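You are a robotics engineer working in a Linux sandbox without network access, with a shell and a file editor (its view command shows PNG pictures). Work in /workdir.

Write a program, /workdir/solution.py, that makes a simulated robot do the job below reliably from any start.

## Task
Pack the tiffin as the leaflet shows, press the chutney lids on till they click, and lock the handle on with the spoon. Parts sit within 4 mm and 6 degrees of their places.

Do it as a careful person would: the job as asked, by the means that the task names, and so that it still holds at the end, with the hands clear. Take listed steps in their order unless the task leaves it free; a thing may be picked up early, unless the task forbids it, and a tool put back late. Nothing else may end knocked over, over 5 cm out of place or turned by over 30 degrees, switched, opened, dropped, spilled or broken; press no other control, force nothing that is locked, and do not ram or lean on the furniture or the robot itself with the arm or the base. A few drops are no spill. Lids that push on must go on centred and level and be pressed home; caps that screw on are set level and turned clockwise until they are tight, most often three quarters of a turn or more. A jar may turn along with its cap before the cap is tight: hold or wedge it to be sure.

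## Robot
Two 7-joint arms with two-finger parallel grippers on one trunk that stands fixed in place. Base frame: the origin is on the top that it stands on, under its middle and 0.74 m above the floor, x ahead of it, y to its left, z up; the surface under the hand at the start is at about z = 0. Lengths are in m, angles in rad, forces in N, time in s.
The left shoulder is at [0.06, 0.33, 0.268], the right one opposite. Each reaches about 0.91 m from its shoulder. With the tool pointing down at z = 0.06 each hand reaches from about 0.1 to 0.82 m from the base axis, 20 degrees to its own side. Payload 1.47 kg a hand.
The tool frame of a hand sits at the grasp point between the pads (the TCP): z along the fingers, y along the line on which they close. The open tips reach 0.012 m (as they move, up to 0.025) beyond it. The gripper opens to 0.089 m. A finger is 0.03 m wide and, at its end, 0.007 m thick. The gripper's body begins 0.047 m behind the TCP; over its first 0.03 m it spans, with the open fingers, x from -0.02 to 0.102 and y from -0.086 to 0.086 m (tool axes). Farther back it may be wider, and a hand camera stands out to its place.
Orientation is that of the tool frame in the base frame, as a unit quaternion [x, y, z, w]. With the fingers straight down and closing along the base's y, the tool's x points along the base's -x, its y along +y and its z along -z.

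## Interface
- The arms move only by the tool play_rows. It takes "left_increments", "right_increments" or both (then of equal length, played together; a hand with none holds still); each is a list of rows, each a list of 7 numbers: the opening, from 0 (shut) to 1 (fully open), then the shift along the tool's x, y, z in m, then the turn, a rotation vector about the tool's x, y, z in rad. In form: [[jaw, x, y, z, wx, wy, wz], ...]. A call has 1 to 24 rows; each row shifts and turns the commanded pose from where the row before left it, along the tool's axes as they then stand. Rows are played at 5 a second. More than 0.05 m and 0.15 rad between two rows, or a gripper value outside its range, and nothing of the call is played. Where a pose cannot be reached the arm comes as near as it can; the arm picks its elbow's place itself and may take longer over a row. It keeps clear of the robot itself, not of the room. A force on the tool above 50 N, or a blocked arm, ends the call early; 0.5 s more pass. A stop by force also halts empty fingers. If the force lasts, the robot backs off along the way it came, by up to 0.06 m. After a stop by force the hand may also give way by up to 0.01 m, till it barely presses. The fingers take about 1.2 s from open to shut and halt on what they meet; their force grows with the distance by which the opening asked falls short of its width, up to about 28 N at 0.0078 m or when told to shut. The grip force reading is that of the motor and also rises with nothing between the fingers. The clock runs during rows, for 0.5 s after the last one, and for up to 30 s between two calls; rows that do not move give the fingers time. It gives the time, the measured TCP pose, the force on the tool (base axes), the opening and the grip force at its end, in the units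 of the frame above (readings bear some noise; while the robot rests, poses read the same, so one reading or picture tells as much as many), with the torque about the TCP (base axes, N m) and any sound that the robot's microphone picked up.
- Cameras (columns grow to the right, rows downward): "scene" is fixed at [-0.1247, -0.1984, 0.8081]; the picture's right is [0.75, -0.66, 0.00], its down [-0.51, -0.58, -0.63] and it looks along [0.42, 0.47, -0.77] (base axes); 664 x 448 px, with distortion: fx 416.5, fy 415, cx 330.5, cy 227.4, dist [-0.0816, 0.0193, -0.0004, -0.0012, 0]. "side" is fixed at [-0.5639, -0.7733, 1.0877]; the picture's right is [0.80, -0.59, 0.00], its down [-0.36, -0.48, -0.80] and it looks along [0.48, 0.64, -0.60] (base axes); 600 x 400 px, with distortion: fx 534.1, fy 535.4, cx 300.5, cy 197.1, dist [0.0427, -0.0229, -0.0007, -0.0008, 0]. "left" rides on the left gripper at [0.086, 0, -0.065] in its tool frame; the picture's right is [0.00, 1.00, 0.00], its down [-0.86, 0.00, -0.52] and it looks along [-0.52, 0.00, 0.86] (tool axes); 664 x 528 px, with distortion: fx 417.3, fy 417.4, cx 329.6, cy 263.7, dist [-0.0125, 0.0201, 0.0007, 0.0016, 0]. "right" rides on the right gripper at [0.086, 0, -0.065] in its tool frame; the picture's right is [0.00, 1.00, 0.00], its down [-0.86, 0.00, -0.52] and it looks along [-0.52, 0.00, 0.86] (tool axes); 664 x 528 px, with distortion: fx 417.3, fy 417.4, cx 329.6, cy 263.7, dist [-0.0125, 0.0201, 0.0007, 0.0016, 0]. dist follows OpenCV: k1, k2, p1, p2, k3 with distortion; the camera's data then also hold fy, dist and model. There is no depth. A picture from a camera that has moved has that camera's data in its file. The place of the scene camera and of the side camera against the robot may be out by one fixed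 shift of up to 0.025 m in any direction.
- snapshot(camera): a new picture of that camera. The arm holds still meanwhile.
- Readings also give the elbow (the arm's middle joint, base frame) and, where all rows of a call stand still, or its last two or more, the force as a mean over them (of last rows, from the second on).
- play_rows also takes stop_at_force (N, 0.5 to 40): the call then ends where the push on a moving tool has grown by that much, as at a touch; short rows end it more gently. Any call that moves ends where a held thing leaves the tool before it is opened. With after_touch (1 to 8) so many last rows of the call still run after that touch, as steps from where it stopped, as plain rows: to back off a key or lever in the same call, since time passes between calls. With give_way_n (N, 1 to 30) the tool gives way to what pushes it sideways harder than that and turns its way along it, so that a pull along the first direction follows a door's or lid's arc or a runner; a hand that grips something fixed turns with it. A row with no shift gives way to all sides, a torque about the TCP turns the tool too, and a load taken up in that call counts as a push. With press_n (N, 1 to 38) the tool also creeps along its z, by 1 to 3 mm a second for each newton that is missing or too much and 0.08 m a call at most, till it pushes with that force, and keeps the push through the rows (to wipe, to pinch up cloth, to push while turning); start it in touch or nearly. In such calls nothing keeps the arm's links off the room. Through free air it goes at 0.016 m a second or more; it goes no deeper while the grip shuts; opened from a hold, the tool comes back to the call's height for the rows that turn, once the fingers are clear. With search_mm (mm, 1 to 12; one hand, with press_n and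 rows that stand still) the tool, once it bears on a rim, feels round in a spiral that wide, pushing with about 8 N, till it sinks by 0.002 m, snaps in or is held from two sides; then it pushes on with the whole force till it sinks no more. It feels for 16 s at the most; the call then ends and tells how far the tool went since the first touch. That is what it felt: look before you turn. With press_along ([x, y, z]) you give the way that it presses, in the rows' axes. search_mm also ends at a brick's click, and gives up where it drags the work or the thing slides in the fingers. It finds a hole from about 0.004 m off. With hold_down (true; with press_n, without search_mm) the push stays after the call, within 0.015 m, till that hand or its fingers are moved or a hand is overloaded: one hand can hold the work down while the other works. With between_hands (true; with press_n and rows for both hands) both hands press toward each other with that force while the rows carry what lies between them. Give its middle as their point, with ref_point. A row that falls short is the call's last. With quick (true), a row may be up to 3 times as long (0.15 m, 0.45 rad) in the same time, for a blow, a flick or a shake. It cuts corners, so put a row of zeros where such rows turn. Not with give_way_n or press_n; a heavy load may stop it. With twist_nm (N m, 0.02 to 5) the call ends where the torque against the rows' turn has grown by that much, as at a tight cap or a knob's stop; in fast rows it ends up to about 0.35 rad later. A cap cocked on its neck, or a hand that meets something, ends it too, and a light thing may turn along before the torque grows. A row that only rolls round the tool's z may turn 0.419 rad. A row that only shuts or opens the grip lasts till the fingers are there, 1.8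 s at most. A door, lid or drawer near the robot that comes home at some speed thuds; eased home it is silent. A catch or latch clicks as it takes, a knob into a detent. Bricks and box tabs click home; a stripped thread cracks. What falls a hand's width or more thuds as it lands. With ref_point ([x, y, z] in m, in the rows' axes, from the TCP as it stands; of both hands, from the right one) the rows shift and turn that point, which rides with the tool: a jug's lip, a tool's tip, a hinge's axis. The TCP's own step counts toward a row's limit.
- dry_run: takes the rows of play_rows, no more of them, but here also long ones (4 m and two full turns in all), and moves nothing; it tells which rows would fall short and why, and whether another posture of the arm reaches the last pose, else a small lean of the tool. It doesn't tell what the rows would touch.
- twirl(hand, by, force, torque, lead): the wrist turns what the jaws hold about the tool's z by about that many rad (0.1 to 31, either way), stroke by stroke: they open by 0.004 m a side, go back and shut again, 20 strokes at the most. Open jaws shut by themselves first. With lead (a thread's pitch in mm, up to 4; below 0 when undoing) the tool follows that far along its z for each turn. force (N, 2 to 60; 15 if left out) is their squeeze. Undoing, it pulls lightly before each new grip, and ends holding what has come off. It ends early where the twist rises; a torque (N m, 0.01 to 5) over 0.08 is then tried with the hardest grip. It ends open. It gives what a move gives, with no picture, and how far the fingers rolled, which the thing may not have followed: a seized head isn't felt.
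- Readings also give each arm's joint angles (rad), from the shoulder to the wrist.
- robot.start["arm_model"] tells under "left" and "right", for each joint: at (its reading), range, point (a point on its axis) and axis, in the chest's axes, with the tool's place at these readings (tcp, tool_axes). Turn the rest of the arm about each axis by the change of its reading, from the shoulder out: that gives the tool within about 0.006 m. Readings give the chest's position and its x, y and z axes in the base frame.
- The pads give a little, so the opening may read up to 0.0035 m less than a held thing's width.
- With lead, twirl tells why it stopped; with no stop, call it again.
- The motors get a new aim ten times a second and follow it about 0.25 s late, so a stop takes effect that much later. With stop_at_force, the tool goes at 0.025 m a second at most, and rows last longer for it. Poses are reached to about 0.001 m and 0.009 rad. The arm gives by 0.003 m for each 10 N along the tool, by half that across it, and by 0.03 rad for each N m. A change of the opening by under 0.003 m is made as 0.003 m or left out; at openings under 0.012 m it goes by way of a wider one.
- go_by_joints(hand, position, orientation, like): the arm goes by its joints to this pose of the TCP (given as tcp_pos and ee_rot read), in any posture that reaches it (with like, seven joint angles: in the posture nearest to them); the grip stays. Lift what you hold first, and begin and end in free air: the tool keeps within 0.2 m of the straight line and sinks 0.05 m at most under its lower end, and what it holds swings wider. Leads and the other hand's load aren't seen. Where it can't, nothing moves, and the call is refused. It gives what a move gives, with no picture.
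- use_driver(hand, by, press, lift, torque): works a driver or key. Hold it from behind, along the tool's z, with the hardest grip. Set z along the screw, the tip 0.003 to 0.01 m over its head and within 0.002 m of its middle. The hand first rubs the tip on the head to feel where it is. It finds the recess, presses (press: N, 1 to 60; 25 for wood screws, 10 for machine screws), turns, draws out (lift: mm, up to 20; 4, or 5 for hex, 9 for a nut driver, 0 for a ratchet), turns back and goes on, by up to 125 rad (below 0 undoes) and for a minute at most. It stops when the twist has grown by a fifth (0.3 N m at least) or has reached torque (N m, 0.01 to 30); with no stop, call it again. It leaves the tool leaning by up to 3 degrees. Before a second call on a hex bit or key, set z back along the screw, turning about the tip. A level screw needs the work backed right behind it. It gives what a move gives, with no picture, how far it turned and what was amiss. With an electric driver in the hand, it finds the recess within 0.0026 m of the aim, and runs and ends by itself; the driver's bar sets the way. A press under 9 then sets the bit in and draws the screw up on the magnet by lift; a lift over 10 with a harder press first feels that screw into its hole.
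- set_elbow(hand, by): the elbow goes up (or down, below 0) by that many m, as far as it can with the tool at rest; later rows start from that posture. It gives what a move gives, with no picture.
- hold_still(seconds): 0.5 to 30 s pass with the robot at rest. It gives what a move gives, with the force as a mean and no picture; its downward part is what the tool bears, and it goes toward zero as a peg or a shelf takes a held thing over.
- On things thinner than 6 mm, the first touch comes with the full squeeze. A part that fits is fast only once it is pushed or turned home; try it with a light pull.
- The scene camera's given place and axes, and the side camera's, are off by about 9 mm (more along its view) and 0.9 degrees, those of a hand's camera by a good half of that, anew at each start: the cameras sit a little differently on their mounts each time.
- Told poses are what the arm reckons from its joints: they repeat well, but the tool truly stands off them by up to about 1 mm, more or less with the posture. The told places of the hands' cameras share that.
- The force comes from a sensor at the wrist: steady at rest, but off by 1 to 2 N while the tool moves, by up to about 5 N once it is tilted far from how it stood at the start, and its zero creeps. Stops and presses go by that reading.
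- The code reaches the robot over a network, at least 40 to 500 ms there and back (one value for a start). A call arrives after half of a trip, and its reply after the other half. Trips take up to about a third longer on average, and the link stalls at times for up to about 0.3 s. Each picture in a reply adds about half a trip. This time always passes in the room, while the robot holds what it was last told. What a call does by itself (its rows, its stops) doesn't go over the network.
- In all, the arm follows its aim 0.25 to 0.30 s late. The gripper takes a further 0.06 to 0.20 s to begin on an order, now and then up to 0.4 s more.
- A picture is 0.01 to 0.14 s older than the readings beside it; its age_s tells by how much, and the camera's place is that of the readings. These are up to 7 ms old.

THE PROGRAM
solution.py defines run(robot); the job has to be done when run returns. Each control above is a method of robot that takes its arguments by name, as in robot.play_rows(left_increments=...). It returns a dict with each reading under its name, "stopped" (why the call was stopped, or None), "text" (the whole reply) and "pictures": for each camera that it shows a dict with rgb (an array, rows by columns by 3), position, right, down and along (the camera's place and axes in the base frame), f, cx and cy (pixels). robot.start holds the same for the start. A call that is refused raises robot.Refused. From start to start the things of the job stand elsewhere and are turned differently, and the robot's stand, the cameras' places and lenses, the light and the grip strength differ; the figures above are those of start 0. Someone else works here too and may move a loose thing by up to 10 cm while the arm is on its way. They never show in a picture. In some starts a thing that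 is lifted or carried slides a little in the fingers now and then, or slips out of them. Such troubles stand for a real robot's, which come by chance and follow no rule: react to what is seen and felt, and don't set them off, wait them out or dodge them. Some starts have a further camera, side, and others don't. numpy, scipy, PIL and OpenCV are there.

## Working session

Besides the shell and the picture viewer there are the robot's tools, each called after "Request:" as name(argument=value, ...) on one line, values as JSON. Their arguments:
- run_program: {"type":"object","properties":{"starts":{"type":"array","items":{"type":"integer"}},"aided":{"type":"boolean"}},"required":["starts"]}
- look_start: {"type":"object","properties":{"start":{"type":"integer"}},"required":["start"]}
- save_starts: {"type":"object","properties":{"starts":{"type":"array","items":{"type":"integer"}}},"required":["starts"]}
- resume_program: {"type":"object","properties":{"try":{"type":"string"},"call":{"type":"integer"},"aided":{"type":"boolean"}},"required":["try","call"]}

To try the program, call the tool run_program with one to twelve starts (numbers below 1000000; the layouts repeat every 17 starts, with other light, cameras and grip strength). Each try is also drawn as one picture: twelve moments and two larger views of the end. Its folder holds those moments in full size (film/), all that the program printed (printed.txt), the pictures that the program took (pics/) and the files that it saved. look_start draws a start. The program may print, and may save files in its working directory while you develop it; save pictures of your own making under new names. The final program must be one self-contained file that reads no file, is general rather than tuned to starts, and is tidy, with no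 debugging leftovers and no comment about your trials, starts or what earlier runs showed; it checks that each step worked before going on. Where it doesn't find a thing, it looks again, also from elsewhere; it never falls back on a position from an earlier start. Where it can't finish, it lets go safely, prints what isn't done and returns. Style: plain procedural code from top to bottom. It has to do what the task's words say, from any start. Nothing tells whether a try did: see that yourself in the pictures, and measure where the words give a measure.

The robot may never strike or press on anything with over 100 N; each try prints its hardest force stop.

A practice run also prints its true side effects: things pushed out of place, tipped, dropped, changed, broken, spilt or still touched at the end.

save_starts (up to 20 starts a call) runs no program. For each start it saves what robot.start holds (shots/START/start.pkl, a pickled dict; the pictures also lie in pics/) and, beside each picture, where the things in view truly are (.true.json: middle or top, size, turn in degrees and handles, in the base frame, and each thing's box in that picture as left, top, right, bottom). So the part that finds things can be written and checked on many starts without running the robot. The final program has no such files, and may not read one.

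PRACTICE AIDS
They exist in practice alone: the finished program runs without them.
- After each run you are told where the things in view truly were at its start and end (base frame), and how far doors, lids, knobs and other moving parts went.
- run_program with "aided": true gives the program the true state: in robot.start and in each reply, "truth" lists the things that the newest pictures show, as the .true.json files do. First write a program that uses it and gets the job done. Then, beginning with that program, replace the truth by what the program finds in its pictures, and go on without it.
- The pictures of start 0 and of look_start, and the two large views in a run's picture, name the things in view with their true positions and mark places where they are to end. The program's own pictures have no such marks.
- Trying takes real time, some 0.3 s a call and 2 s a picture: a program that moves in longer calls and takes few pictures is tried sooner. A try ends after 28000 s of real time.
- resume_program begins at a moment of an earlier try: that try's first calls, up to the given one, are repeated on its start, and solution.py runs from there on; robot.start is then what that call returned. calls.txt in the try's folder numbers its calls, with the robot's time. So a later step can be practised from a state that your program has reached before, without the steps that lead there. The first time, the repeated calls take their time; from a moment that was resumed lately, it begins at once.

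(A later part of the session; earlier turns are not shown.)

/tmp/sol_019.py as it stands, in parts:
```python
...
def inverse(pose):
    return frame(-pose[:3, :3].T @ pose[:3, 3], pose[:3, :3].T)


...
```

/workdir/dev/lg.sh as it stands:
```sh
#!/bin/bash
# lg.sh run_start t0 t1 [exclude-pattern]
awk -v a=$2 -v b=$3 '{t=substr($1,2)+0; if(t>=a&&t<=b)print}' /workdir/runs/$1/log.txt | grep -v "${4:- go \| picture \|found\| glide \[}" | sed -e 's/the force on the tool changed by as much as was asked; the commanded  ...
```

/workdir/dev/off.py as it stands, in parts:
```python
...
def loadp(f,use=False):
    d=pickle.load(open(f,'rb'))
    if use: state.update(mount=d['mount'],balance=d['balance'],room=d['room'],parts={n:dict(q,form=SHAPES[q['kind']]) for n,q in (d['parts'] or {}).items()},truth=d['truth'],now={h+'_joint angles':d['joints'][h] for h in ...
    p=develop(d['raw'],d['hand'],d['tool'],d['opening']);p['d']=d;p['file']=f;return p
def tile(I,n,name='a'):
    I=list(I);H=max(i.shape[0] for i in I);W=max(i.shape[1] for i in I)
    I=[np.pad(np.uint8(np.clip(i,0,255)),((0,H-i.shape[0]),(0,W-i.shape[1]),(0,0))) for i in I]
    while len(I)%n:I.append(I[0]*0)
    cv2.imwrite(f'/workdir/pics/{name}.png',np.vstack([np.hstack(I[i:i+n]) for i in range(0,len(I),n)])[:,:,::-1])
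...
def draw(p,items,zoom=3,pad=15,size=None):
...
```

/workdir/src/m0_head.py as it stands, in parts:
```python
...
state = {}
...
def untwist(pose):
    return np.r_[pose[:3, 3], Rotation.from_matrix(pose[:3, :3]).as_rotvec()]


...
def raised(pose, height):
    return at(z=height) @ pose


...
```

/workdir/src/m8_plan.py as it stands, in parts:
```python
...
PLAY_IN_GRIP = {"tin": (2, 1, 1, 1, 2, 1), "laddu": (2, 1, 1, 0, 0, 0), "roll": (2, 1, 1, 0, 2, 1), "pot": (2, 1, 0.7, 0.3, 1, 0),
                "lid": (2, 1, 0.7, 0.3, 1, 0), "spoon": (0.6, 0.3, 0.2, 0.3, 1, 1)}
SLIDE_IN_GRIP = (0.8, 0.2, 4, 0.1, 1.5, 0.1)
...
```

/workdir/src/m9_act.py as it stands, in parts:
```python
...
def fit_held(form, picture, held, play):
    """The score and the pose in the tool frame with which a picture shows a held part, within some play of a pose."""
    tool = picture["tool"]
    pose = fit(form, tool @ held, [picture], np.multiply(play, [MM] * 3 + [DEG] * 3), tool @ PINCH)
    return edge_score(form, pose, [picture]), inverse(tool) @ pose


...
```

Request:
run_program(starts=[57,58,59,60,61,62], aided=true)

```text
start 57: the program ran to its end; ended at 2556 s after 1158 calls; force stops 0; side effects: none; picture: runs/056_start57/film.png
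truly, at the start (base frame, m): tiffin carrier middle [0.302, 0.028, 0.09], turned -90.0 degrees; two-part tiffin tin middle [0.295, 0.191, 0.025], turned -83.0 degrees; two-part tiffin tin middle [0.221, 0.397, 0.025], turned 75.0 degrees; four-part tiffin tin middle [0.45, 0.295, 0.025], turned -87.0 degrees; shallow tiffin cover middle [0.449, 0.105, 0.009], turned -84.0 degrees; carrying handle middle [0.464, -0.041, 0.025], turned 0.0 degrees; locking spoon middle [0.493, -0.269, 0.019], turned -96.0 degrees; cheela roll middle [0.299, -0.133, 0.015], turned -2.0 degrees; cheela roll middle [0.299, -0.193, 0.015], turned 3.0 degrees; laddu middle [0.268, -0.252, 0.019], turned 90.0 degrees; laddu middle [0.268, -0.314, 0.019], turned 160.0 degrees; laddu middle [0.33, -0.252, 0.019], turned -130.0 degrees; laddu middle [0.33, -0.314, 0.019], turned -60.0 degrees; mint chutney pot middle [0.156, 0.0, 0.014], turned 48.0 degrees; tomato chutney pot middle [0.424, -0.21, 0.014], turned 34.0 degrees; chutney pot lid middle [0.603, -0.352, 0.005], turned 105.0 degrees
truly, at the end (base frame, m): tiffin carrier middle [0.293, 0.027, 0.09], turned -90.0 degrees; two-part tiffin tin middle [0.293, 0.027, 0.029], turned -90.0 degrees; two-part tiffin tin middle [0.293, 0.027, 0.073], turned 90.0 degrees; four-part tiffin tin middle [0.292, 0.027, 0.117], turned 90.0 degrees; shallow tiffin cover middle [0.293, 0.027, 0.145], turned -89.0 degrees; carrying handle middle [0.293, 0.026, 0.178], turned 90.0 degrees; locking spoon middle [0.293, 0.013, 0.161], turned -90.0 degrees; cheela roll middle [0.313, 0.025, 0.021], turned 90.0 degrees; cheela roll middle [0.273, 0.026, 0.021], turned -90.0 degrees; laddu middle [0.27, 0.005, 0.112], turned 162.0 degrees; laddu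 middle [0.271, 0.048, 0.112], turned -67.0 degrees; laddu middle [0.315, 0.049, 0.112], turned 158.0 degrees; laddu middle [0.314, 0.005, 0.112], turned 94.0 degrees; mint chutney pot middle [0.265, 0.026, 0.068], turned 79.0 degrees; tomato chutney pot middle [0.321, 0.028, 0.068], turned -39.0 degrees; chutney pot lid middle [0.265, 0.026, 0.08], turned -45.0 degrees
The tiffin is packed and locked.
END tin0.0 rol2.2 rol1.4 tin0.0 pot1.1 pot1.1 lid1.1 tin1.0 lad1.8/t35 lad1.8/t35 lad1.5/t35 lad1.8/t35 cov0.0 han1.1 spo1.7
{'SHOVED': 6, 'lowered': 22, ' plan ': 29}

start 58: the program ran to its end; ended at 2509 s after 1345 calls; force stops 0; side effects: none; picture: runs/056_start58/film.png
truly, at the start (base frame, m): tiffin carrier middle [0.294, -0.005, 0.09], turned -94.0 degrees; two-part tiffin tin middle [0.223, 0.166, 0.025], turned -107.0 degrees; two-part tiffin tin middle [0.306, 0.392, 0.025], turned 28.0 degrees; four-part tiffin tin middle [0.504, 0.359, 0.025], turned -87.0 degrees; shallow tiffin cover middle [0.432, 0.17, 0.009], turned -82.0 degrees; carrying handle middle [0.461, -0.025, 0.025], turned 4.0 degrees; locking spoon middle [0.51, -0.208, 0.019], turned -87.0 degrees; cheela roll middle [0.249, -0.174, 0.015], turned -6.0 degrees; cheela roll middle [0.245, -0.234, 0.015], turned -1.0 degrees; laddu middle [0.21, -0.29, 0.019], turned 86.0 degrees; laddu middle [0.206, -0.352, 0.019], turned 156.0 degrees; laddu middle [0.272, -0.295, 0.019], turned -134.0 degrees; laddu middle [0.268, -0.356, 0.019], turned -64.0 degrees; mint chutney pot middle [0.377, -0.206, 0.014], turned 87.0 degrees; tomato chutney pot middle [0.446, -0.14, 0.014], turned -43.0 degrees; chutney pot lid middle [0.361, -0.298, 0.005], turned 82.0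 degrees
truly, at the end (base frame, m): tiffin carrier middle [0.295, -0.006, 0.09], turned -92.0 degrees; two-part tiffin tin middle [0.295, -0.006, 0.029], turned -92.0 degrees; two-part tiffin tin middle [0.295, -0.006, 0.073], turned 88.0 degrees; four-part tiffin tin middle [0.295, -0.006, 0.117], turned 88.0 degrees; shallow tiffin cover middle [0.296, -0.006, 0.145], turned 88.0 degrees; carrying handle middle [0.296, -0.005, 0.178], turned -92.0 degrees; locking spoon middle [0.294, -0.021, 0.161], turned -92.0 degrees; cheela roll middle [0.315, -0.006, 0.021], turned 88.0 degrees; cheela roll middle [0.275, -0.005, 0.021], turned -92.0 degrees; laddu middle [0.319, 0.015, 0.112], turned -34.0 degrees; laddu middle [0.274, -0.029, 0.112], turned -143.0 degrees; laddu middle [0.273, 0.018, 0.112], turned 116.0 degrees; laddu middle [0.317, -0.029, 0.112], turned 6.0 degrees; mint chutney pot middle [0.266, -0.006, 0.068], turned 24.0 degrees; tomato chutney pot middle [0.324, -0.008, 0.068], turned 0.0 degrees; chutney pot lid middle [0.266, -0.006, 0.08], turned 98.0 degrees
The tiffin is packed and locked.
END tin0.0 rol1.2 rol1.1 tin0.0 pot1.1 pot1.1 lid1.1 tin0.0 lad1.7/t35 lad2.1/t35 lad2.0/t35 lad2.9/t35 cov1.0 han1.5 spo0.9
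{'refused': 2, 'left the tool': 3, 'fall short': 3, 'SHOVED': 8, 'lowered': 26, ' plan ': 39}

start 59: the program ran to its end; ended at 2220 s after 1164 calls; force stops 0; side effects: none; picture: runs/056_start59/film.png
truly, at the start (base frame, m): tiffin carrier middle [0.279, 0.103, 0.09], turned 179.0 degrees; two-part tiffin tin middle [0.216, 0.269, 0.025], turned 24.0 degrees; two-part tiffin tin middle [0.318, 0.476, 0.025], turned 31.0 degrees; four-part tiffin tin middle [0.511, 0.455, 0.025], turned 4.0 degrees; shallow tiffin cover middle [0.434, 0.219, 0.009], turned -95.0 degrees; carrying handle middle [0.447, 0.069, 0.025], turned 2.0 degrees; locking spoon middle [0.432, -0.176, 0.019], turned -75.0 degrees; cheela roll middle [0.299, -0.033, 0.015], turned -2.0 degrees; cheela roll middle [0.299, -0.093, 0.015], turned 3.0 degrees; laddu middle [0.268, -0.152, 0.019], turned 90.0 degrees; laddu middle [0.268, -0.214, 0.019], turned 160.0 degrees; laddu middle [0.33, -0.152, 0.019], turned -130.0 degrees; laddu middle [0.33, -0.214, 0.019], turned -60.0 degrees; mint chutney pot middle [0.463, -0.018, 0.014], turned 101.0 degrees; tomato chutney pot middle [0.114, -0.112, 0.014], turned 87.0 degrees; chutney pot lid middle [0.555, -0.243, 0.005], turned -139.0 degrees
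truly, at the end (base frame, m): tiffin carrier middle [0.279, 0.109, 0.09], turned 179.0 degrees; two-part tiffin tin middle [0.279, 0.109, 0.029], turned -1.0 degrees; two-part tiffin tin middle [0.279, 0.109, 0.073], turned 0.0 degrees; four-part tiffin tin middle [0.279, 0.109, 0.117], turned 0.0 degrees; shallow tiffin cover middle [0.279, 0.109, 0.145], turned -1.0 degrees; carrying handle middle [0.279, 0.108, 0.178], turned 0.0 degrees; locking spoon middle [0.295, 0.108, 0.161], turned -1.0 degrees; cheela roll middle [0.279, 0.129, 0.021], turned 179.0 degrees; cheela roll middle [0.279, 0.088, 0.021], turned 179.0 degrees; laddu middle [0.257, 0.132, 0.112], turned -31.0 degrees; laddu middle [0.3, 0.087, 0.112], turned -33.0 degrees; laddu middle [0.301, 0.131, 0.112], turned 54.0 degrees; laddu middle [0.258, 0.088, 0.112], turned 5.0 degrees; mint chutney pot middle [0.279, 0.078, 0.068], turned 57.0 degrees; chutney pot lid middle [0.279, 0.078, 0.08], turned 176.0 degrees; chutney pot lid middle [0.279, 0.137, 0.08], turned -81.0 degrees
The tiffin is packed and locked.
END tin0.0 rol1.1 rol2.0 tin0.0 pot2.6 lid2.6 tin0.0 lad1.6/t35 lad2.1/t35 lad1.7/t35 lad1.7/t35 cov0.0 han1.1 spo0.9
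{'SHOVED': 4, 'lowered': 21, ' plan ': 31}

start 60: the program ran to its end; ended at 2378 s after 1238 calls; force stops 0; side effects: none; picture: runs/056_start60/film.png
truly, at the start (base frame, m): tiffin carrier middle [0.224, 0.083, 0.09], turned -176.0 degrees; two-part tiffin tin middle [0.222, 0.272, 0.025], turned -180.0 degrees; two-part tiffin tin middle [0.169, 0.456, 0.025], turned -175.0 degrees; four-part tiffin tin middle [0.454, 0.375, 0.025], turned -106.0 degrees; shallow tiffin cover middle [0.464, 0.204, 0.009], turned -90.0 degrees; carrying handle middle [0.428, 0.062, 0.025], turned 14.0 degrees; locking spoon middle [0.497, -0.137, 0.019], turned -96.0 degrees; cheela roll middle [0.278, -0.059, 0.015], turned 0.0 degrees; cheela roll middle [0.28, -0.119, 0.015], turned 5.0 degrees; laddu middle [0.251, -0.179, 0.019], turned 92.0 degrees; laddu middle [0.253, -0.241, 0.019], turned 162.0 degrees; laddu middle [0.313, -0.177, 0.019], turned -128.0 degrees; laddu middle [0.315, -0.239, 0.019], turned -58.0 degrees; mint chutney pot middle [0.398, -0.102, 0.014], turned 84.0 degrees; tomato chutney pot middle [0.425, -0.241, 0.014], turned 131.0 degrees; chutney pot lid middle [0.561, -0.245, 0.005], turned -52.0 degrees
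truly, at the end (base frame, m): tiffin carrier middle [0.224, 0.085, 0.09], turned -174.0 degrees; two-part tiffin tin middle [0.224, 0.086, 0.073], turned -174.0 degrees; two-part tiffin tin middle [0.224, 0.085, 0.029], turned 6.0 degrees; four-part tiffin tin middle [0.224, 0.086, 0.117], turned 6.0 degrees; shallow tiffin cover middle [0.224, 0.086, 0.145], turned 6.0 degrees; carrying handle middle [0.224, 0.085, 0.178], turned 6.0 degrees; locking spoon middle [0.241, 0.087, 0.161], turned 6.0 degrees; cheela roll middle [0.226, 0.065, 0.021], turned 6.0 degrees; cheela roll middle [0.222, 0.108, 0.021], turned -174.0 degrees; laddu middle [0.199, 0.106, 0.112], turned 0.0 degrees; laddu middle [0.247, 0.067, 0.112], turned -86.0 degrees; laddu middle [0.242, 0.11, 0.112], turned 57.0 degrees; laddu middle [0.204, 0.06, 0.112], turned -76.0 degrees; mint chutney pot middle [0.227, 0.056, 0.068], turned 74.0 degrees; tomato chutney pot middle [0.222, 0.114, 0.068], turned -13.0 degrees; chutney pot lid middle [0.227, 0.056, 0.08], turned -106.0 degrees
The tiffin is packed and locked.
END tin0.0 rol4.1 rol1.1 tin1.0 pot1.2 pot0.7 lid0.7 tin1.0 lad2.3/t35 lad1.8/t35 lad2.2/t35 lad2.5/t35 cov1.0 han0.5 spo1.5
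{'SHOVED': 9, 'lowered': 21, ' plan ': 33}

start 61: the program ran to its end; ended at 4056 s after 1979 calls; force stops 0; side effects: none; picture: runs/056_start61/film.png
truly, at the start (base frame, m): tiffin carrier middle [0.239, 0.354, 0.09], turned -9.0 degrees; two-part tiffin tin middle [0.107, 0.521, 0.025], turned -92.0 degrees; two-part tiffin tin middle [0.121, 0.729, 0.025], turned 76.0 degrees; four-part tiffin tin middle [0.417, 0.699, 0.025], turned -58.0 degrees; shallow tiffin cover middle [0.402, 0.445, 0.009], turned -83.0 degrees; carrying handle middle [0.409, 0.304, 0.025], turned -3.0 degrees; locking spoon middle [0.45, 0.135, 0.019], turned -88.0 degrees; cheela roll middle [0.238, 0.209, 0.015], turned -1.0 degrees; cheela roll middle [0.239, 0.149, 0.015], turned 4.0 degrees; laddu middle [0.208, 0.09, 0.019], turned 91.0 degrees; laddu middle [0.209, 0.028, 0.019], turned 161.0 degrees; laddu middle [0.27, 0.091, 0.019], turned -129.0 degrees; laddu middle [0.271, 0.029, 0.019], turned -59.0 degrees; mint chutney pot middle [0.381, 0.157, 0.014], turned 164.0 degrees; tomato chutney pot middle [0.116, 0.022, 0.014], turned -2.0 degrees; chutney pot lid middle [0.375, 0.057, 0.005], turned -158.0 degrees
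truly, at the end (base frame, m): tiffin carrier middle [0.239, 0.356, 0.09], turned -10.0 degrees; two-part tiffin tin middle [0.239, 0.356, 0.029], turned -10.0 degrees; two-part tiffin tin middle [0.239, 0.356, 0.073], turned 170.0 degrees; four-part tiffin tin middle [0.239, 0.357, 0.117], turned 170.0 degrees; shallow tiffin cover middle [0.238, 0.36, 0.163], turned 175.0 degrees; carrying handle middle [0.414, 0.293, 0.025], turned -5.0 degrees; locking spoon middle [0.45, 0.135, 0.019], turned -88.0 degrees; cheela roll middle [0.242, 0.376, 0.021], turned -10.0 degrees; cheela roll middle [0.236, 0.334, 0.021], turned -10.0 degrees; laddu middle [0.222, 0.381, 0.112], turned 174.0 degrees; laddu middle [0.258, 0.332, 0.112], turned -124.0 degrees; laddu middle [0.214, 0.338, 0.112], turned -141.0 degrees; laddu middle [0.265, 0.375, 0.112], turned 97.0 degrees; mint chutney pot middle [0.234, 0.329, 0.068], turned 109.0 degrees; tomato chutney pot middle [0.243, 0.385, 0.068], turned 47.0 degrees; chutney pot lid middle [0.234, 0.329, 0.08], turned 29.0 degrees
Not in place: handle, spoon, cover
END tin0.0 rol1.3 rol3.3 tin0.0 pot1.3 pot1.1 lid1.1 tin1.0 lad2.0/t35 lad1.6/t35 lad1.8/t35 lad2.4/t35 cov18.5/y5/t17 han241.2/y5 spo325.5/y-78
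{'FAILED': 9, 'search': 32, 'SHOVED': 2, 'lowered': 94, ' plan ': 34}

start 62: the program ran to its end; ended at 2781 s after 1201 calls; force stops 0; side effects: none; picture: runs/056_start62/film.png
truly, at the start (base frame, m): tiffin carrier middle [0.291, 0.068, 0.09], turned -93.0 degrees; two-part tiffin tin middle [0.221, 0.261, 0.025], turned -78.0 degrees; two-part tiffin tin middle [0.214, 0.446, 0.025], turned 105.0 degrees; four-part tiffin tin middle [0.455, 0.369, 0.025], turned -82.0 degrees; shallow tiffin cover middle [0.443, 0.172, 0.009], turned -94.0 degrees; carrying handle middle [0.46, -0.014, 0.025], turned 5.0 degrees; locking spoon middle [0.462, -0.219, 0.019], turned -112.0 degrees; cheela roll middle [0.29, -0.091, 0.015], turned 0.0 degrees; cheela roll middle [0.292, -0.151, 0.015], turned 5.0 degrees; laddu middle [0.263, -0.211, 0.019], turned 92.0 degrees; laddu middle [0.265, -0.273, 0.019], turned 162.0 degrees; laddu middle [0.325, -0.209, 0.019], turned -128.0 degrees; laddu middle [0.327, -0.271, 0.019], turned -58.0 degrees; mint chutney pot middle [0.254, -0.351, 0.014], turned -76.0 degrees; tomato chutney pot middle [0.625, -0.219, 0.014], turned -40.0 degrees; chutney pot lid middle [0.094, -0.163, 0.005], turned -58.0 degrees
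truly, at the end (base frame, m): tiffin carrier middle [0.29, 0.068, 0.09], turned -93.0 degrees; two-part tiffin tin middle [0.29, 0.069, 0.029], turned -94.0 degrees; two-part tiffin tin middle [0.29, 0.068, 0.073], turned 86.0 degrees; four-part tiffin tin middle [0.29, 0.067, 0.117], turned 86.0 degrees; shallow tiffin cover middle [0.289, 0.067, 0.145], turned 87.0 degrees; carrying handle middle [0.291, 0.068, 0.178], turned 87.0 degrees; locking spoon middle [0.29, 0.054, 0.161], turned -93.0 degrees; cheela roll middle [0.312, 0.067, 0.021], turned 87.0 degrees; cheela roll middle [0.269, 0.07, 0.021], turned -94.0 degrees; laddu middle [0.266, 0.048, 0.112], turned 87.0 degrees; laddu middle [0.314, 0.09, 0.112], turned -20.0 degrees; laddu middle [0.268, 0.092, 0.112], turned 143.0 degrees; laddu middle [0.311, 0.044, 0.112], turned 83.0 degrees; mint chutney pot middle [0.26, 0.07, 0.068], turned 55.0 degrees; tomato chutney pot middle [0.319, 0.066, 0.068], turned -89.0 degrees; chutney pot lid middle [0.319, 0.066, 0.08], turned -54.0 degrees
The tiffin is packed and locked.
END tin1.0 rol3.0 rol2.3 tin0.0 pot0.7 pot1.6 lid57.6 tin1.0 lad1.7/t35 lad2.1/t35 lad2.1/t35 lad1.9/t35 cov1.4 han1.1 spo1.9
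{'SHOVED': 2, 'lowered': 18, ' plan ': 32}
```

```bash
cd /workdir; grep -E "cover" runs/056_start61/log.txt | grep -v picture | sed -e 's/\[[- 0-9.]\{50,\}\] \[[- 0-9.]\{50,\}\]//g' -e 's/  */ /g' | cut -c1-190 | head -14; for s in 57 60 61 62; do echo == $s; grep -E "roll . seen|SHOVED|lowered middle" runs/056_start$s/log.txt | sed -e 's/  */ /g' -e 's/lead.*//' | cut -c1-110 | head -14; done
```

```text
[196.9] found cover 0.89 [0.4017 0.4454 0.0007] 97.1
[2302.5] plan cover 1.6 left False
[2320.0] track cover 0.82 moved [-0.6 -1. 0. -0. 0. 4.3] true [ 0.2 0.7 -0.7] y-0.3 t0/0 pick cover
[2346.3] hold cover 0.34 0.61 off grip [ 0.7 -0.8 1.3 -1. -9.6 0.7] slid [ -1.9 -0. 3.5 0.6 -39.9 0.1] true [-0.1 -0.6 -1.3] y0.6 t1/0 0.0043
[2346.3] track carrier 0.57 moved [-0.4 0.3 -0. -0. -0. 7.3] true [ 0.6 -1. -0. ] y0.2 t0/0 hold cover
[2360.2] lowered cover [0. 0.] 24.0 at [-0.8 -0.5] lead [-0.4 -0. -0.1] [-1.4 1. 0.5] [-0.09, -0.08, -0.03]
[2363.4] hold cover 0.32 0.59 off grip [ 0.7 -0.8 1.3 -1. -9.6 0.7] slid [-1.2 -0.1 2. -0.3 -0.8 0. ] true [ 0.5 -0.7 -0.1] y0.6 t4/2 0.0043
[2370.9] lowered cover [0.8 0. ] 20.2 at [ 0.1 -0.1] lead [ 0.2 0.3 -0.2] [-1.1 0.6 1.5] [-0.1, -0.19, -0.04]
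[2374.1] hold cover 0.16 0.51 off grip [ 0.7 -0.8 1.3 -1. -9.6 0.7] slid [-1.9 -0.1 1.4 -0.9 70.8 0.4] true [0.4 0.1 0.3] y0.6 t6/0 0.0043
[2376.3] lowered cover [-0.6 0.5] 30.1 at [-0.1 -0.5] lead [ 0.2 0.3 -0.2] [-0.4 0.4 -0.7] [-0.03, -0.08, 0.03]
[2379.4] hold cover 0.15 0.47 off grip [ 0.7 -0.8 1.3 -1. -9.6 0.7] slid [-1.8 0. 1. -1.1 80.3 -0.1] true [ 0.7 -0.2 0.8] y0.6 t4/3 0.0043
[2385.3] lowered cover [ 0.2 -0.8] 32.0 at [ 0.4 -0.6] lead [ 0.5 0.4 -0.3] [-0.8 0.3 -0.4] [-0.04, -0.14, 0.02]
[2388.5] hold cover 0.05 0.27 off grip [ 0.7 -0.8 1.3 -1. -9.6 0.7] slid [-1.5 -0. 5.3 -0.4 15.1 0.6] true [ 0. -0.2 0.7] y0.6 t2/6 0.0043
[2392.5] hold cover 0.04 0.3 off grip [ 0.7 -0.8 1.3 -1. -9.6 0.7] slid [ 1.2 -0. 4.1 -0.3 9.2 -0.4] true [-0.1 -0.5 0.6] y0.5 t2/6 0.0043
== 57
[327.9] SHOVED tiffin carrier [-3. 0. 0.] play_rows
[429.5] SHOVED tiffin carrier [-2. 0. 0.] play_rows
[453.8] ! first roll r seen [-0.6 1.9] true [-1. 2. 0.] y0.0 t0/0
[510.1] ! first roll r seen [ 1.9 -0.6] true [ 1. -1. 0.] y1.0 t0/0
[608.6] ! second roll r seen [-1.8 -2.6] true [-2. -3. 0.] y0.0 t0/0
[665.4] ! second roll r seen [ 0.3 -0.9] true [ 0. -1. 0.] y0.0 t0/0
[773.8] lowered middle tin [0. 0.] 0.4 at [0.6 0.1] 
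[775.9] SHOVED tiffin carrier [-2. 0. 0.] play_rows
[2142.2] SHOVED tiffin carrier [-2. -1. 0.] play_rows
[2142.2] SHOVED mint chutney pot [-2. -1. 0.] play_rows
[2142.2] SHOVED tomato chutney pot [-2. 0. 0.] play_rows
== 60
[388.1] ! first roll l seen [-0. 2.8] true [-1.4 4.2 0. ] y0.0 t0/0
[432.1] ! first roll l seen [-0.2 2.4] true [-1.5 3.2 0. ] y0.0 t0/0
[472.0] ! first roll l seen [-0.1 2.3] true [-1.5 3.2 0. ] y0.0 t0/0
[511.3] ! first roll l seen [-0.3 2.1] true [-1.5 3.2 0. ] y0.0 t0/0
[582.2] ! second roll l seen [ 0.6 -2.2] true [-0.5 -2. 0. ] y-0.0 t0/0
[627.8] ! second roll l seen [ 0.7 -2.1] true [-0.5 -2. 0. ] y0.0 t0/0
[674.5] ! second roll l seen [-0.6 -0.3] true [-1.3 0. 0. ] y-0.0 t0/0
[713.8] ! first roll l seen [-0.1 3.1] true [-1.4 4.2 0. ] y0.0 t0/0
[758.0] ! first roll l seen [-0.1 3.2] true [-0.4 4.1 0. ] y0.0 t0/0
[800.9] ! first roll l seen [-0. 3.2] true [-0.4 4.1 0. ] y0.0 t0/0
[892.6] lowered middle tin [0. 0.] -0.2 at [ 0.2 -0.1] 
[1224.7] SHOVED tomato chutney pot [ 0. -2. 0.] play_rows
[1226.8] SHOVED tomato chutney pot [0. 2. 0.] play_rows
[1339.3] SHOVED mint chutney pot [0. 2. 0.] play_rows
== 61
[356.8] SHOVED tiffin carrier [0. 2. 0.] play_rows
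[477.1] ! first roll l seen [0.6 2.7] true [0.3 2.4 0. ] y0.0 t0/0
[531.9] ! first roll l seen [0.7 2.6] true [-0.7 2.2 0. ] y0.0 t0/0
[583.5] ! first roll l seen [0.2 1.3] true [-0.7 2.2 0. ] y0.0 t0/0
[687.3] ! second roll l seen [ 0.3 -2.4] true [-0.5 -1.4 0. ] y0.0 t0/0
[740.1] ! second roll l seen [ 0.7 -2.3] true [-0.5 -1.4 0. ] y0.0 t0/0
[789.0] ! second roll l seen [ 0.2 -2.3] true [-0.5 -1.4 0. ] y0.0 t0/0
[837.0] ! second roll l seen [ 0.3 -2.4] true [-0.3 -2.4 0. ] y0.0 t0/0
[883.1] ! first roll l seen [0.2 2.5] true [-0.9 3.2 0. ] y0.0 t0/0
[936.7] ! first roll l seen [-0.7 1.4] true [-1.7 2. 0. ] y0.0 t0/0
[1035.5] lowered middle tin [0. 0.] -2.3 at [-0.2 0.5] 
[1348.7] SHOVED tomato chutney pot [-2. 0. 0.] play_rows
== 62
[473.4] ! first roll r seen [-0.4 1.8] true [-0.5 2. 0. ] y0.0 t0/0
[530.6] ! first roll r seen [0.1 1.3] true [-0.4 1. 0. ] y0.0 t0/0
[637.3] ! second roll r seen [-0.4 -2.9] true [-0.4 -4.1 0. ] y-1.0 t0/0
[685.4] ! second roll r seen [-1. -2.9] true [-0.4 -4.1 0. ] y-1.0 t0/0
[736.1] ! second roll r seen [-0.7 -2.7] true [-0.5 -3.1 0. ] y-1.0 t0/0
[787.0] ! second roll r seen [-0. -1.9] true [-0.5 -3.1 0. ] y-1.0 t0/0
[842.6] ! first roll r seen [0.4 1.9] true [0.5 2.1 0. ] y0.0 t0/0
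[962.8] lowered middle tin [0. 0.] 1.5 at [ 0. -0.8] 
[1334.6] SHOVED tomato chutney pot [-1. -2. 0.] play_rows
[1381.0] SHOVED tomato chutney pot [2. 2. 0.] play_rows
```

```bash
cd /workdir; dev/lg.sh 056_start60 388 475 ' go \| picture \|route\|said\|track c\|track l' | cut -c1-170 | head -50; echo; grep -E "cover" runs/056_start61/log.txt | grep -v picture | sed -e 's/\[[- 0-9.]\{50,\}\] \[[- 0-9.]\{50,\}\]//g' -e 's/  */ /g' -e 's/off grip \[[^]]*\]//' | cut -c1-170 | sed -n 15,45p
```

```text
[388.1] track first roll 0.67 moved [ 0.6 -0. -0. -0. -0. -0.6] true [-0.2 0.7 -0.7] y-0.1 t0/0 inspect
[388.1] ! first roll l seen [-0. 2.8] true [-1.4 4.2 0. ] y0.0 t0/0
[388.1] plan first roll 0.6 left [ 0.9464 -0.6898 -0. 2.6595 0. 1.1719 2.5884] None False
[402.2] glide [221.2 106.3 72.9] [ 0.3 -0.1 -1.4 -0.1 2.8 1.9] [-0.1 0.3 -0.4] 0.0
[406.7] REBASE [-0.1 0.3 2. ]
[407.7] glide [221.3 106. 59.6] [-0.1 -0. -0. -0.1 2.8 1.9] [-0.3 0.5 -0.3] 0.0
[410.6] glide stop [ 0.2 -0.1 5.4] [-0.5 0.7 1.7]
[411.5] bear [-0.1 0. -0.2]
[412.3] bear [ 0. -0.1 0.4]
[413.2] bear [-0.3 0.4 1.2]
[414.1] bear [-0.5 0.6 2.7]
[415.3] drag [ 0.2 -1.6] [0.1 2.3 4. ]
[424.4] glide [221.5 104.3 219. ] [-0. 0.2 1.1 0.1 -2.8 -1.5] [-0.3 0.2 -0.4] 0.0
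[432.1] track first roll 0.7 moved [-0.3 2.7 -0. -0. -0. 3.4] true [-0.2 0.4 -0.5] y-0.2 t0/0 inspect
[432.1] ! first roll l seen [-0.2 2.4] true [-1.5 3.2 0. ] y0.0 t0/0
[432.1] plan first roll 0.6 left [ 0.9476 -0.6875 -0. 2.6582 0. 1.1709 -0.5494] None False
[444.4] glide [221.2 105.6 72.8] [-0.5 0.3 -1.4 -1.4 -1.5 1.6] [-0.4 0.1 -0.3] 0.0
[448.9] REBASE [-0.2 0.4 2.2]
[450.1] glide [221.6 105.2 59.4] [-0.6 -0.2 -0.3 -1.5 1.4 1.6] [-0.3 0. -0.2] 0.0
[452.6] glide stop [0.1 0.4 6. ] [-0.5 0.3 0.1]
[453.4] bear [0. 0.3 0.6]
[454.2] bear [0.1 0.4 0.8]
[455.1] bear [0.1 0.3 1.5]
[464.4] glide [221.8 104.6 219. ] [-0.5 0.2 1.4 1.4 1.5 0. ] [-0.3 0.2 -0.6] 0.0
[472.0] track first roll 0.7 moved [-0.2 2.3 -0. -0. 0. -6.3] true [-0.3 0.5 -0.5] y-0.1 t0/0 inspect
[472.0] ! first roll l seen [-0.1 2.3] true [-1.5 3.2 0. ] y0.0 t0/0
[472.0] plan first roll 0.6 left [ 0.9478 -0.6867 -0. 2.6578 -0. 1.1706 2.5897] None False

[2395.3] ! FAILED cover [ 1.4 -1.5 57.5] y0.6 t2/0
[2436.2] track cover 0.29 moved [ 1.6 2.2 -0. -0. -0. 21.6] true [ 144.5 114.3 -136.5] y-71.7 t0/0 inspect
[2453.8] ! search cover 0 0.93 [0.4023 0.4488 0.0009] [-0.7 0.4 -0.9] y0.0 t0/0
[2453.8] ! cover l seen [143.9 120.3] true [ 144.5 118.9 -136. ] y-71.0 t0/0
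[2453.8] plan cover 1.5 left False
[2471.0] track cover 0.83 moved [-0.3 -0.3 0. -0. 0. 5.3] true [-0.4 0.7 -0.9] y-0.3 t0/0 pick cover
[2497.4] hold cover 0.34 0.61  slid [ -1.7 0. 3.4 0.4 -35.7 0.1] true [ 0. -0.6 -0.8] y0.2 t1/0 0.0043
[2497.4] track carrier 0.58 moved [-0.7 0.3 -0. -0. -0. 6.2] true [ 0.8 -0.9 -0. ] y0.1 t0/0 hold cover
[2510.4] lowered cover [0. 0.] 24.1 at [ 0. -0.3] lead [-0.2 0. -0.8] [0. 0. 0.6] [-0.08, -0.13, 0.04]
[2513.5] hold cover 0.39 0.58  slid [ -1.6 -0. 1.8 -0.3 -17.4 -0.1] true [ 0.6 -0.5 -0.4] y0.3 t3/2 0.0043
[2529.7] lowered cover [0.8 0. ] -2.3 at [-0.4 -0.9] lead [-1. 0.4 -0.3] [-0.5 0.9 0.5] [-0.07, -0.08, 0.07]
[2544.5] track cover 0.39 moved [-0.7 0.2 0.3 -0. -0. -3.1] true [-1. 3.2 16.9] y5.4 t17/0 inspect
[2544.5] ! cover l seen [-0.7 0.2] true [-1.7 3.8 18. ] y5.0 t17/0
[2686.6] track cover 0.4 moved [-1.4 2.6 0.5 0. -0. 27.1] true [ 0.5 0.5 16.4] y4.0 t17/0 inspect
[2921.2] track cover 0.43 moved [ 0.4 1. 0.4 0. -0. -4.9] true [-0. -0.5 15.7] y4.2 t17/0 inspect
[3145.0] track cover 0.44 moved [ 0.1 -0. 0.1 0. -0. -2. ] true [-0.2 -0.7 16. ] y4.4 t17/0 inspect
[3332.8] track cover 0.41 moved [0. 0.2 0.2 0. 0. 8.5] true [-0.2 -0.8 15.8] y4.0 t17/0 inspect
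[3545.1] track cover 0.42 moved [ 0.1 -0. 0.2 0. -0. 28. ] true [-0.4 -0.8 15.5] y2.3 t17/0 inspect
[3714.8] track cover 0.41 moved [-0.1 0. 0.1 -0. -0. -2.1] true [-0.4 -0.8 15.5] y2.6 t17/0 inspect
[3837.3] track cover 0.4 moved [-0. -0.1 0.1 -0. -0. -6. ] true [-0.4 -0.7 15.1] y2.7 t17/0 inspect
```

```bash
cd /workdir && for f in runs/05[046]*/log.txt; do grep -E "\] +hold (cover|.* tin|handle)" $f | awk '{k=$3; if(k!=p)print; p=k}' | sed -e 's/  */ /g' -e 's/off grip/og/' -e "s/^\[[0-9.]*\] hold/${f:14:2}/" -e 's/true None//' -e 's/ 0.00[0-9]*$//' | grep -E "cover| 0\.[0-5][0-9]* 0\.[0-9]* og" | cut -c1-150; done; grep -E "picture .*cover" runs/056_start61/log.txt | head -4; grep -n -A22 "^def push_roll" src_bak5/m9_act.py | grep -v DBG
```

```text
46 upper tin 0.59 0.87 og [-0.7 -0.4 0.6 1.9 -8.1 -0.1] slid [-0.7 0.4 0.5 -1.5 -2.8 -0.7] true [ 0.3 -0.1 -0.2] y0.1 t1/0
46 cover 0.39 0.71 og [ 0.1 -0.6 -0.2 3.9 -8.3 2.6] slid [-0.8 0.1 1.3 -0.9 -4.2 -0.8] true [ 0.5 -0.1 -1.5] y0.5 t1/0
47 lower tin 0.49 0.78 og [ 0.5 -0.7 -1.1 3.8 20. 7.3] slid [ 0.9 -0. 0.5 -0.8 2.1 -0.1] true [-0.4 -0.3 0.3] y1.5 t0/0
47 cover 0.47 0.6 og [ 0.8 -1.1 1.1 -5.7 -12.9 -14.6] slid [ -1.5 0. 2.3 -0.2 -22.3 -0.8] true [ 0.1 -0.6 -0.2] y0.3 t1/0
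47 handle 0.31 0.88 og [-0.5 0.3 0.3 9. -0.6 1.3] slid [-0.9 -0.6 0.2 2. 0.6 1.4] true [-0.1 0.5 0.3] y0.1 t0/0 0.0136
49 middle tin 0.57 0.71 og [ 0.1 -0.4 -0.5 1.3 -16.2 0.4] slid [ 0.5 -0.1 0.1 -0.2 -1.3 0.6] true [ 0.1 -0.9 0.6] y-1.0 t0/0
50 lower tin 0.55 0.76 og [ 0.3 1.2 -0.1 6.5 -12.9 -2. ] slid [ 1.6 -0.1 0.1 -0. -4.1 1. ] true [ 0.3 -0.3 -1.4] y-0.6 t0/0
50 middle tin 0.47 0.78 og [-1.4 1.4 -0.3 9.9 20. -4.5] slid [ 1.2 0.2 -0.8 0.1 0.7 -0.1] true [-0.3 -0.8 -1.8] y0.5 t0/0
50 upper tin 0.42 0.72 og [ 0.2 -0.4 0.8 2.3 10. 13.9] slid [-0.7 0.4 0.4 -0.1 -0. -2.2] true [ 0.6 -0.6 -0.4] y0.7 t0/0
50 cover 0.26 0.65 og [ 0.8 -1. -0.4 -0.7 3.9 5.1] slid [ -0.2 0.2 2. -0.2 -20.1 -1.7] true [ 0.1 -0.1 -1.4] y0.5 t1/0
50 handle 0.51 0.93 og [ 0.6 1. -0.3 6.3 0.5 -1.5] slid [ 0.3 0.6 0.1 -2.7 -1.4 0. ] true [ 0.1 0.2 -0.9] y-0.1 t0/0 0.0135
51 lower tin 0.51 0.8 og [ 1.7 -0.6 -0.7 11.7 -17.5 21.9] slid [ 0.7 -0.1 0.5 0.8 0.4 -0.1] 
51 middle tin 0.34 0.74 og [ 0.8 -0.5 -0.8 -6.8 -16.4 -3.6] slid [ 0.3 0.1 -1.7 0.6 -0.3 0.1] 
51 upper tin 0.46 0.81 og [ 1.5 -1.1 -1.1 6.6 -7.6 16.3] slid [ 1.4 -0.2 -0.2 0.2 6.5 0.8] 
51 cover 0.38 0.57 og [ 1.4 0.3 0.4 6.1 -10.6 6.6] slid [-0.6 0.2 -0.6 0.1 5.5 0.7] 
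52 lower tin 0.41 0.74 og [-0.1 0.5 -0.7 8.7 7.9 1.9] slid [ 0.8 0.1 -2.4 0.5 3.6 -0.4] 
52 middle tin 0.54 0.74 og [-0.3 -0.7 -0.4 6.4 19. 0.3] slid [ 0.4 0.1 0.3 -0.1 0.3 -0.7] 
52 upper tin 0.47 0.77 og [ 0.4 0.7 -0.5 1.7 -5.2 22.6] slid [ 1.5 -0.3 -1.3 -1.9 10.3 2.4] 
52 cover 0.31 0.61 og [ 0.8 0.3 -0.3 2.7 -1.2 6.8] slid [ 0.8 -0.3 0.2 0.3 8. -0.2] 
53 lower tin 0.46 0.62 og [ -1.6 -0.2 0.3 6.3 -3.2 -24.1] slid [ 0.3 -0.2 0.4 0. -5.3 1.1] 
54 middle tin 0.55 0.67 og [ 0.3 -0.5 1.4 0.3 -10.4 2.2] slid [-0.3 -0.2 -0.1 0.3 0.6 -0.4] 
54 cover 0.37 0.57 og [-0.1 -0.5 0.4 0.5 9.7 -6.1] slid [-0.3 0.2 0.7 -0.6 1.2 0.1] 
54 handle 0.55 0.92 og [ 0.1 0.3 0.3 11.1 1.7 2.4] slid [-0.8 0.3 -0.3 -1. -0.4 0.7]  0.0135
55 middle tin 0.58 0.75 og [-0.3 0.5 -0.5 11.7 12.3 2.4] slid [ -0.3 -0. -0.7 0.4 -10.6 -0.5] 
55 cover -0.07 0.04 og [-0.1 -0.3 -0.2 6.8 -2.7 0.1] slid [ 0.5 0. 9.5 -0.2 -0.6 0.2]  0.0
56 middle tin 0.34 0.66 og [ -1.4 -0.7 0.5 -5.6 24.6 -14.6] slid [ 0.1 -0.3 1.7 0.2 9.3 -0.2] 
56 cover 0.62 0.74 og [-0.2 -0.1 -0.2 1.1 3.6 3.8] slid [-0.8 0. 0.9 -0.4 -5.8 -0.7] 
57 upper tin 0.4 0.72 og [-1.3 -1.3 -1.8 8.7 11.9 3.2] slid [-1.2 -0.2 0.9 0.9 -1.8 0.3] true [-0.8 0. 0. ] y0.7 t1/0
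57 cover 0.45 0.65 og [ 0.8 -0.6 -0.3 0.2 0.8 11.2] slid [ 0.2 0.1 0.6 -0.7 -2.1 -0.1] true [ 0.5 -0.2 -0.4] y1.1 t1/0
58 upper tin 0.36 0.89 og [ 2.1 -0.4 -0.6 5. 1.9 25.2] slid [ 2.3 -0.1 -1.2 -0.8 -6.9 1.2] true [ 0.8 -0.1 1.4] y1.6 t0/0
58 cover 0.41 0.64 og [ 0. -1.1 0.3 -0.7 0.7 -15.3] slid [ -1.2 0.3 2.2 -0.7 -19.7 -0.3] true [-0. -0.4 -0.5] y-0.1 t0/0
59 middle tin 0.56 0.8 og [-0.1 -0.6 -0.1 6.3 11.4 -0.9] slid [ 0.6 0.1 0.8 0.4 -6.2 -0.4] true [ 0.5 -0.6 -0.7] y-0.1 t0/0
59 cover 0.53 0.65 og [ -0.6 -0.4 0. 2.3 3.9 -11. ] slid [-0. -0.1 0. -0.3 9. -0.9] true [ 0.4 -0.9 -1.1] y-0.4 t0/0
60 lower tin 0.3 0.76 og [ 1.7 0.2 -0.8 -4.2 -13.5 15.9] slid [-0.5 -0.4 -1.3 -1.6 1.9 1.4] true [ 0.3 -0.7 -0.8] y0.2 t1/0
60 upper tin 0.51 0.81 og [ 2.5 -0.4 -1.8 4.7 -2. 26.8] slid [ 2.1 0. -1.6 -0.2 -5.3 0.8] true [ 0.4 0.2 -0.5] y1.8 t0/0
60 cover 0.45 0.69 og [ 1.3 -0.1 0.1 3.5 -0.5 13.6] slid [ 0.9 -0.3 -0.2 -2. 8.4 0.4] true [ 0.5 -0.3 -1.2] y0.8 t1/0
61 lower tin 0.38 0.8 og [ 0.4 0.4 0.6 -5.2 -17.7 0.8] slid [-1.5 -0.3 2. -0.2 -2.4 0.7] true [ 0.3 0. -2. ] y-0.7 t0/0
61 middle tin 0.41 0.78 og [ 1.3 -0.7 -0.4 3.9 -19. 9.2] slid [-0.1 0. 2.1 -0.4 2.5 0.3] true [-0.4 -0.2 -0.7] y-0.9 t1/0
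61 upper tin 0.21 0.84 og [ 2. -0.8 -0.5 10. -1.8 20.2] slid [ 0.3 0.5 1.5 -0.2 -4.1 -1.9] true [-0.7 -0.7 -0.2] y1.4 t0/0
61 cover 0.34 0.61 og [ 0.7 -0.8 1.3 -1. -9.6 0.7] slid [ -1.9 -0. 3.5 0.6 -39.9 0.1] true [-0.1 -0.6 -1.3] y0.6 t1/0
62 lower tin 0.54 0.55 og [ 0.7 -0.6 -0.9 5.1 -9. 3.1] slid [ 0.3 0. -0.1 0.2 -1.4 0.4] true [ 0.1 -0.8 -1.3] y-0.8 t0/0
62 middle tin 0.47 0.57 og [ 0.2 0.8 -0.6 3.4 -10.2 -7.6] slid [-0.1 0.2 0.9 0.6 2.1 0.1] true [ 0.3 0.1 -1.7] y-0.8 t0/0
62 upper tin 0.52 0.81 og [ -1.1 0.2 0.9 -12.4 27.1 5.2] slid [ 0. 0.3 0.6 -0.6 -13.2 -0.4] true [0.4 0.5 0.3] y1.5 t1/0
62 cover 0.36 0.62 og [ 0.7 -1.2 0.7 3.1 -13.1 -9.5] slid [ -1.9 -0. 3.6 -0.3 -46.2 0.3] true [ 0.4 0.3 -0.8] y0.5 t1/0
62 handle 0.56 0.91 og [ 0.1 -0.1 0.9 7.4 2.8 0.1] slid [ 1. 0.1 -0. -0.3 1.5 -0.3] true [-0.7 -1.7 0.8] y-0.0 t0/0 0.0136
[2320.0]   picture 141 left pick cover
[2331.4]   picture 142 left pick cover
[2346.3]   picture 143 left hold cover
[2363.4]   picture 144 left hold cover
413:def push_roll(roll, hand):
414-    """Pushes a roll in to its seat with the back of the finger that stands between it and the tin's wall."""
415-    start, seat = state["aim"][hand], seat_of(roll)
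416-    for _ in range(2):
417-        beside = moved(inverse(seat), tool_now(hand)[:3, 3])[1]
418-        way = np.sign(beside) * (26.8 * MM + opening_now(hand) / 2) - beside
420-        if way * beside > 0 or not glide(hand, at(*way * seat[:3, 1]) @ state["aim"][hand], 0.7 * MM, 2):
421-            break
422-    glide(hand, start, 2 * MM)
423-    roll["home"] = True
424-
425-
426-def touch(part, plan):
427-    """Carries out a plan to press or push a packed part; False if the hand does not get there."""
428-    hand, low = plan["hand"], plan["low"]
429-    set_jaw(hand, plan["opening"])
430-    if not (reach(hand, plan["over_part"]) and within_reach(hand, [low])):
431-        return False
432-    part["presses"] += part["kind"] == "lid" and not part["home"]
433-    if glide(hand, raised(low, 0.016), 3 * MM, 4):
434-        if part["kind"] == "roll":
435-            if glide(hand, at(*shortfall(hand)) @ low, 1.5 * MM, 2.5):
```

```bash
cd /workdir && cat > /tmp/t.py <<'EOF'
exec(open('dev/off.py').read())
I=[]
for n in (142,143):
    p=loadp(f'runs/056_start61/p{n:03d}.pkl',True)
    c=state['parts']['cover']
    if n==142:G=inverse(p['tool'])@raised(c['pose'],0.006);print(untwist(G));s,first=fit_held(c['form'],p,G,PLAY_IN_GRIP['tin']);print(s)
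    s,sl=fit_held(c['form'],p,first,SLIDE_IN_GRIP)
    I.append(draw(p,[('cover',p['tool']@first),('cover',p['tool']@sl)],pad=400,size=664))
tile(I,2)
EOF
python3 /tmp/t.py
```

```text
[-0.0006  0.0576  0.0357  3.1388  0.0016  0.0003]
0.7086909806260038
```

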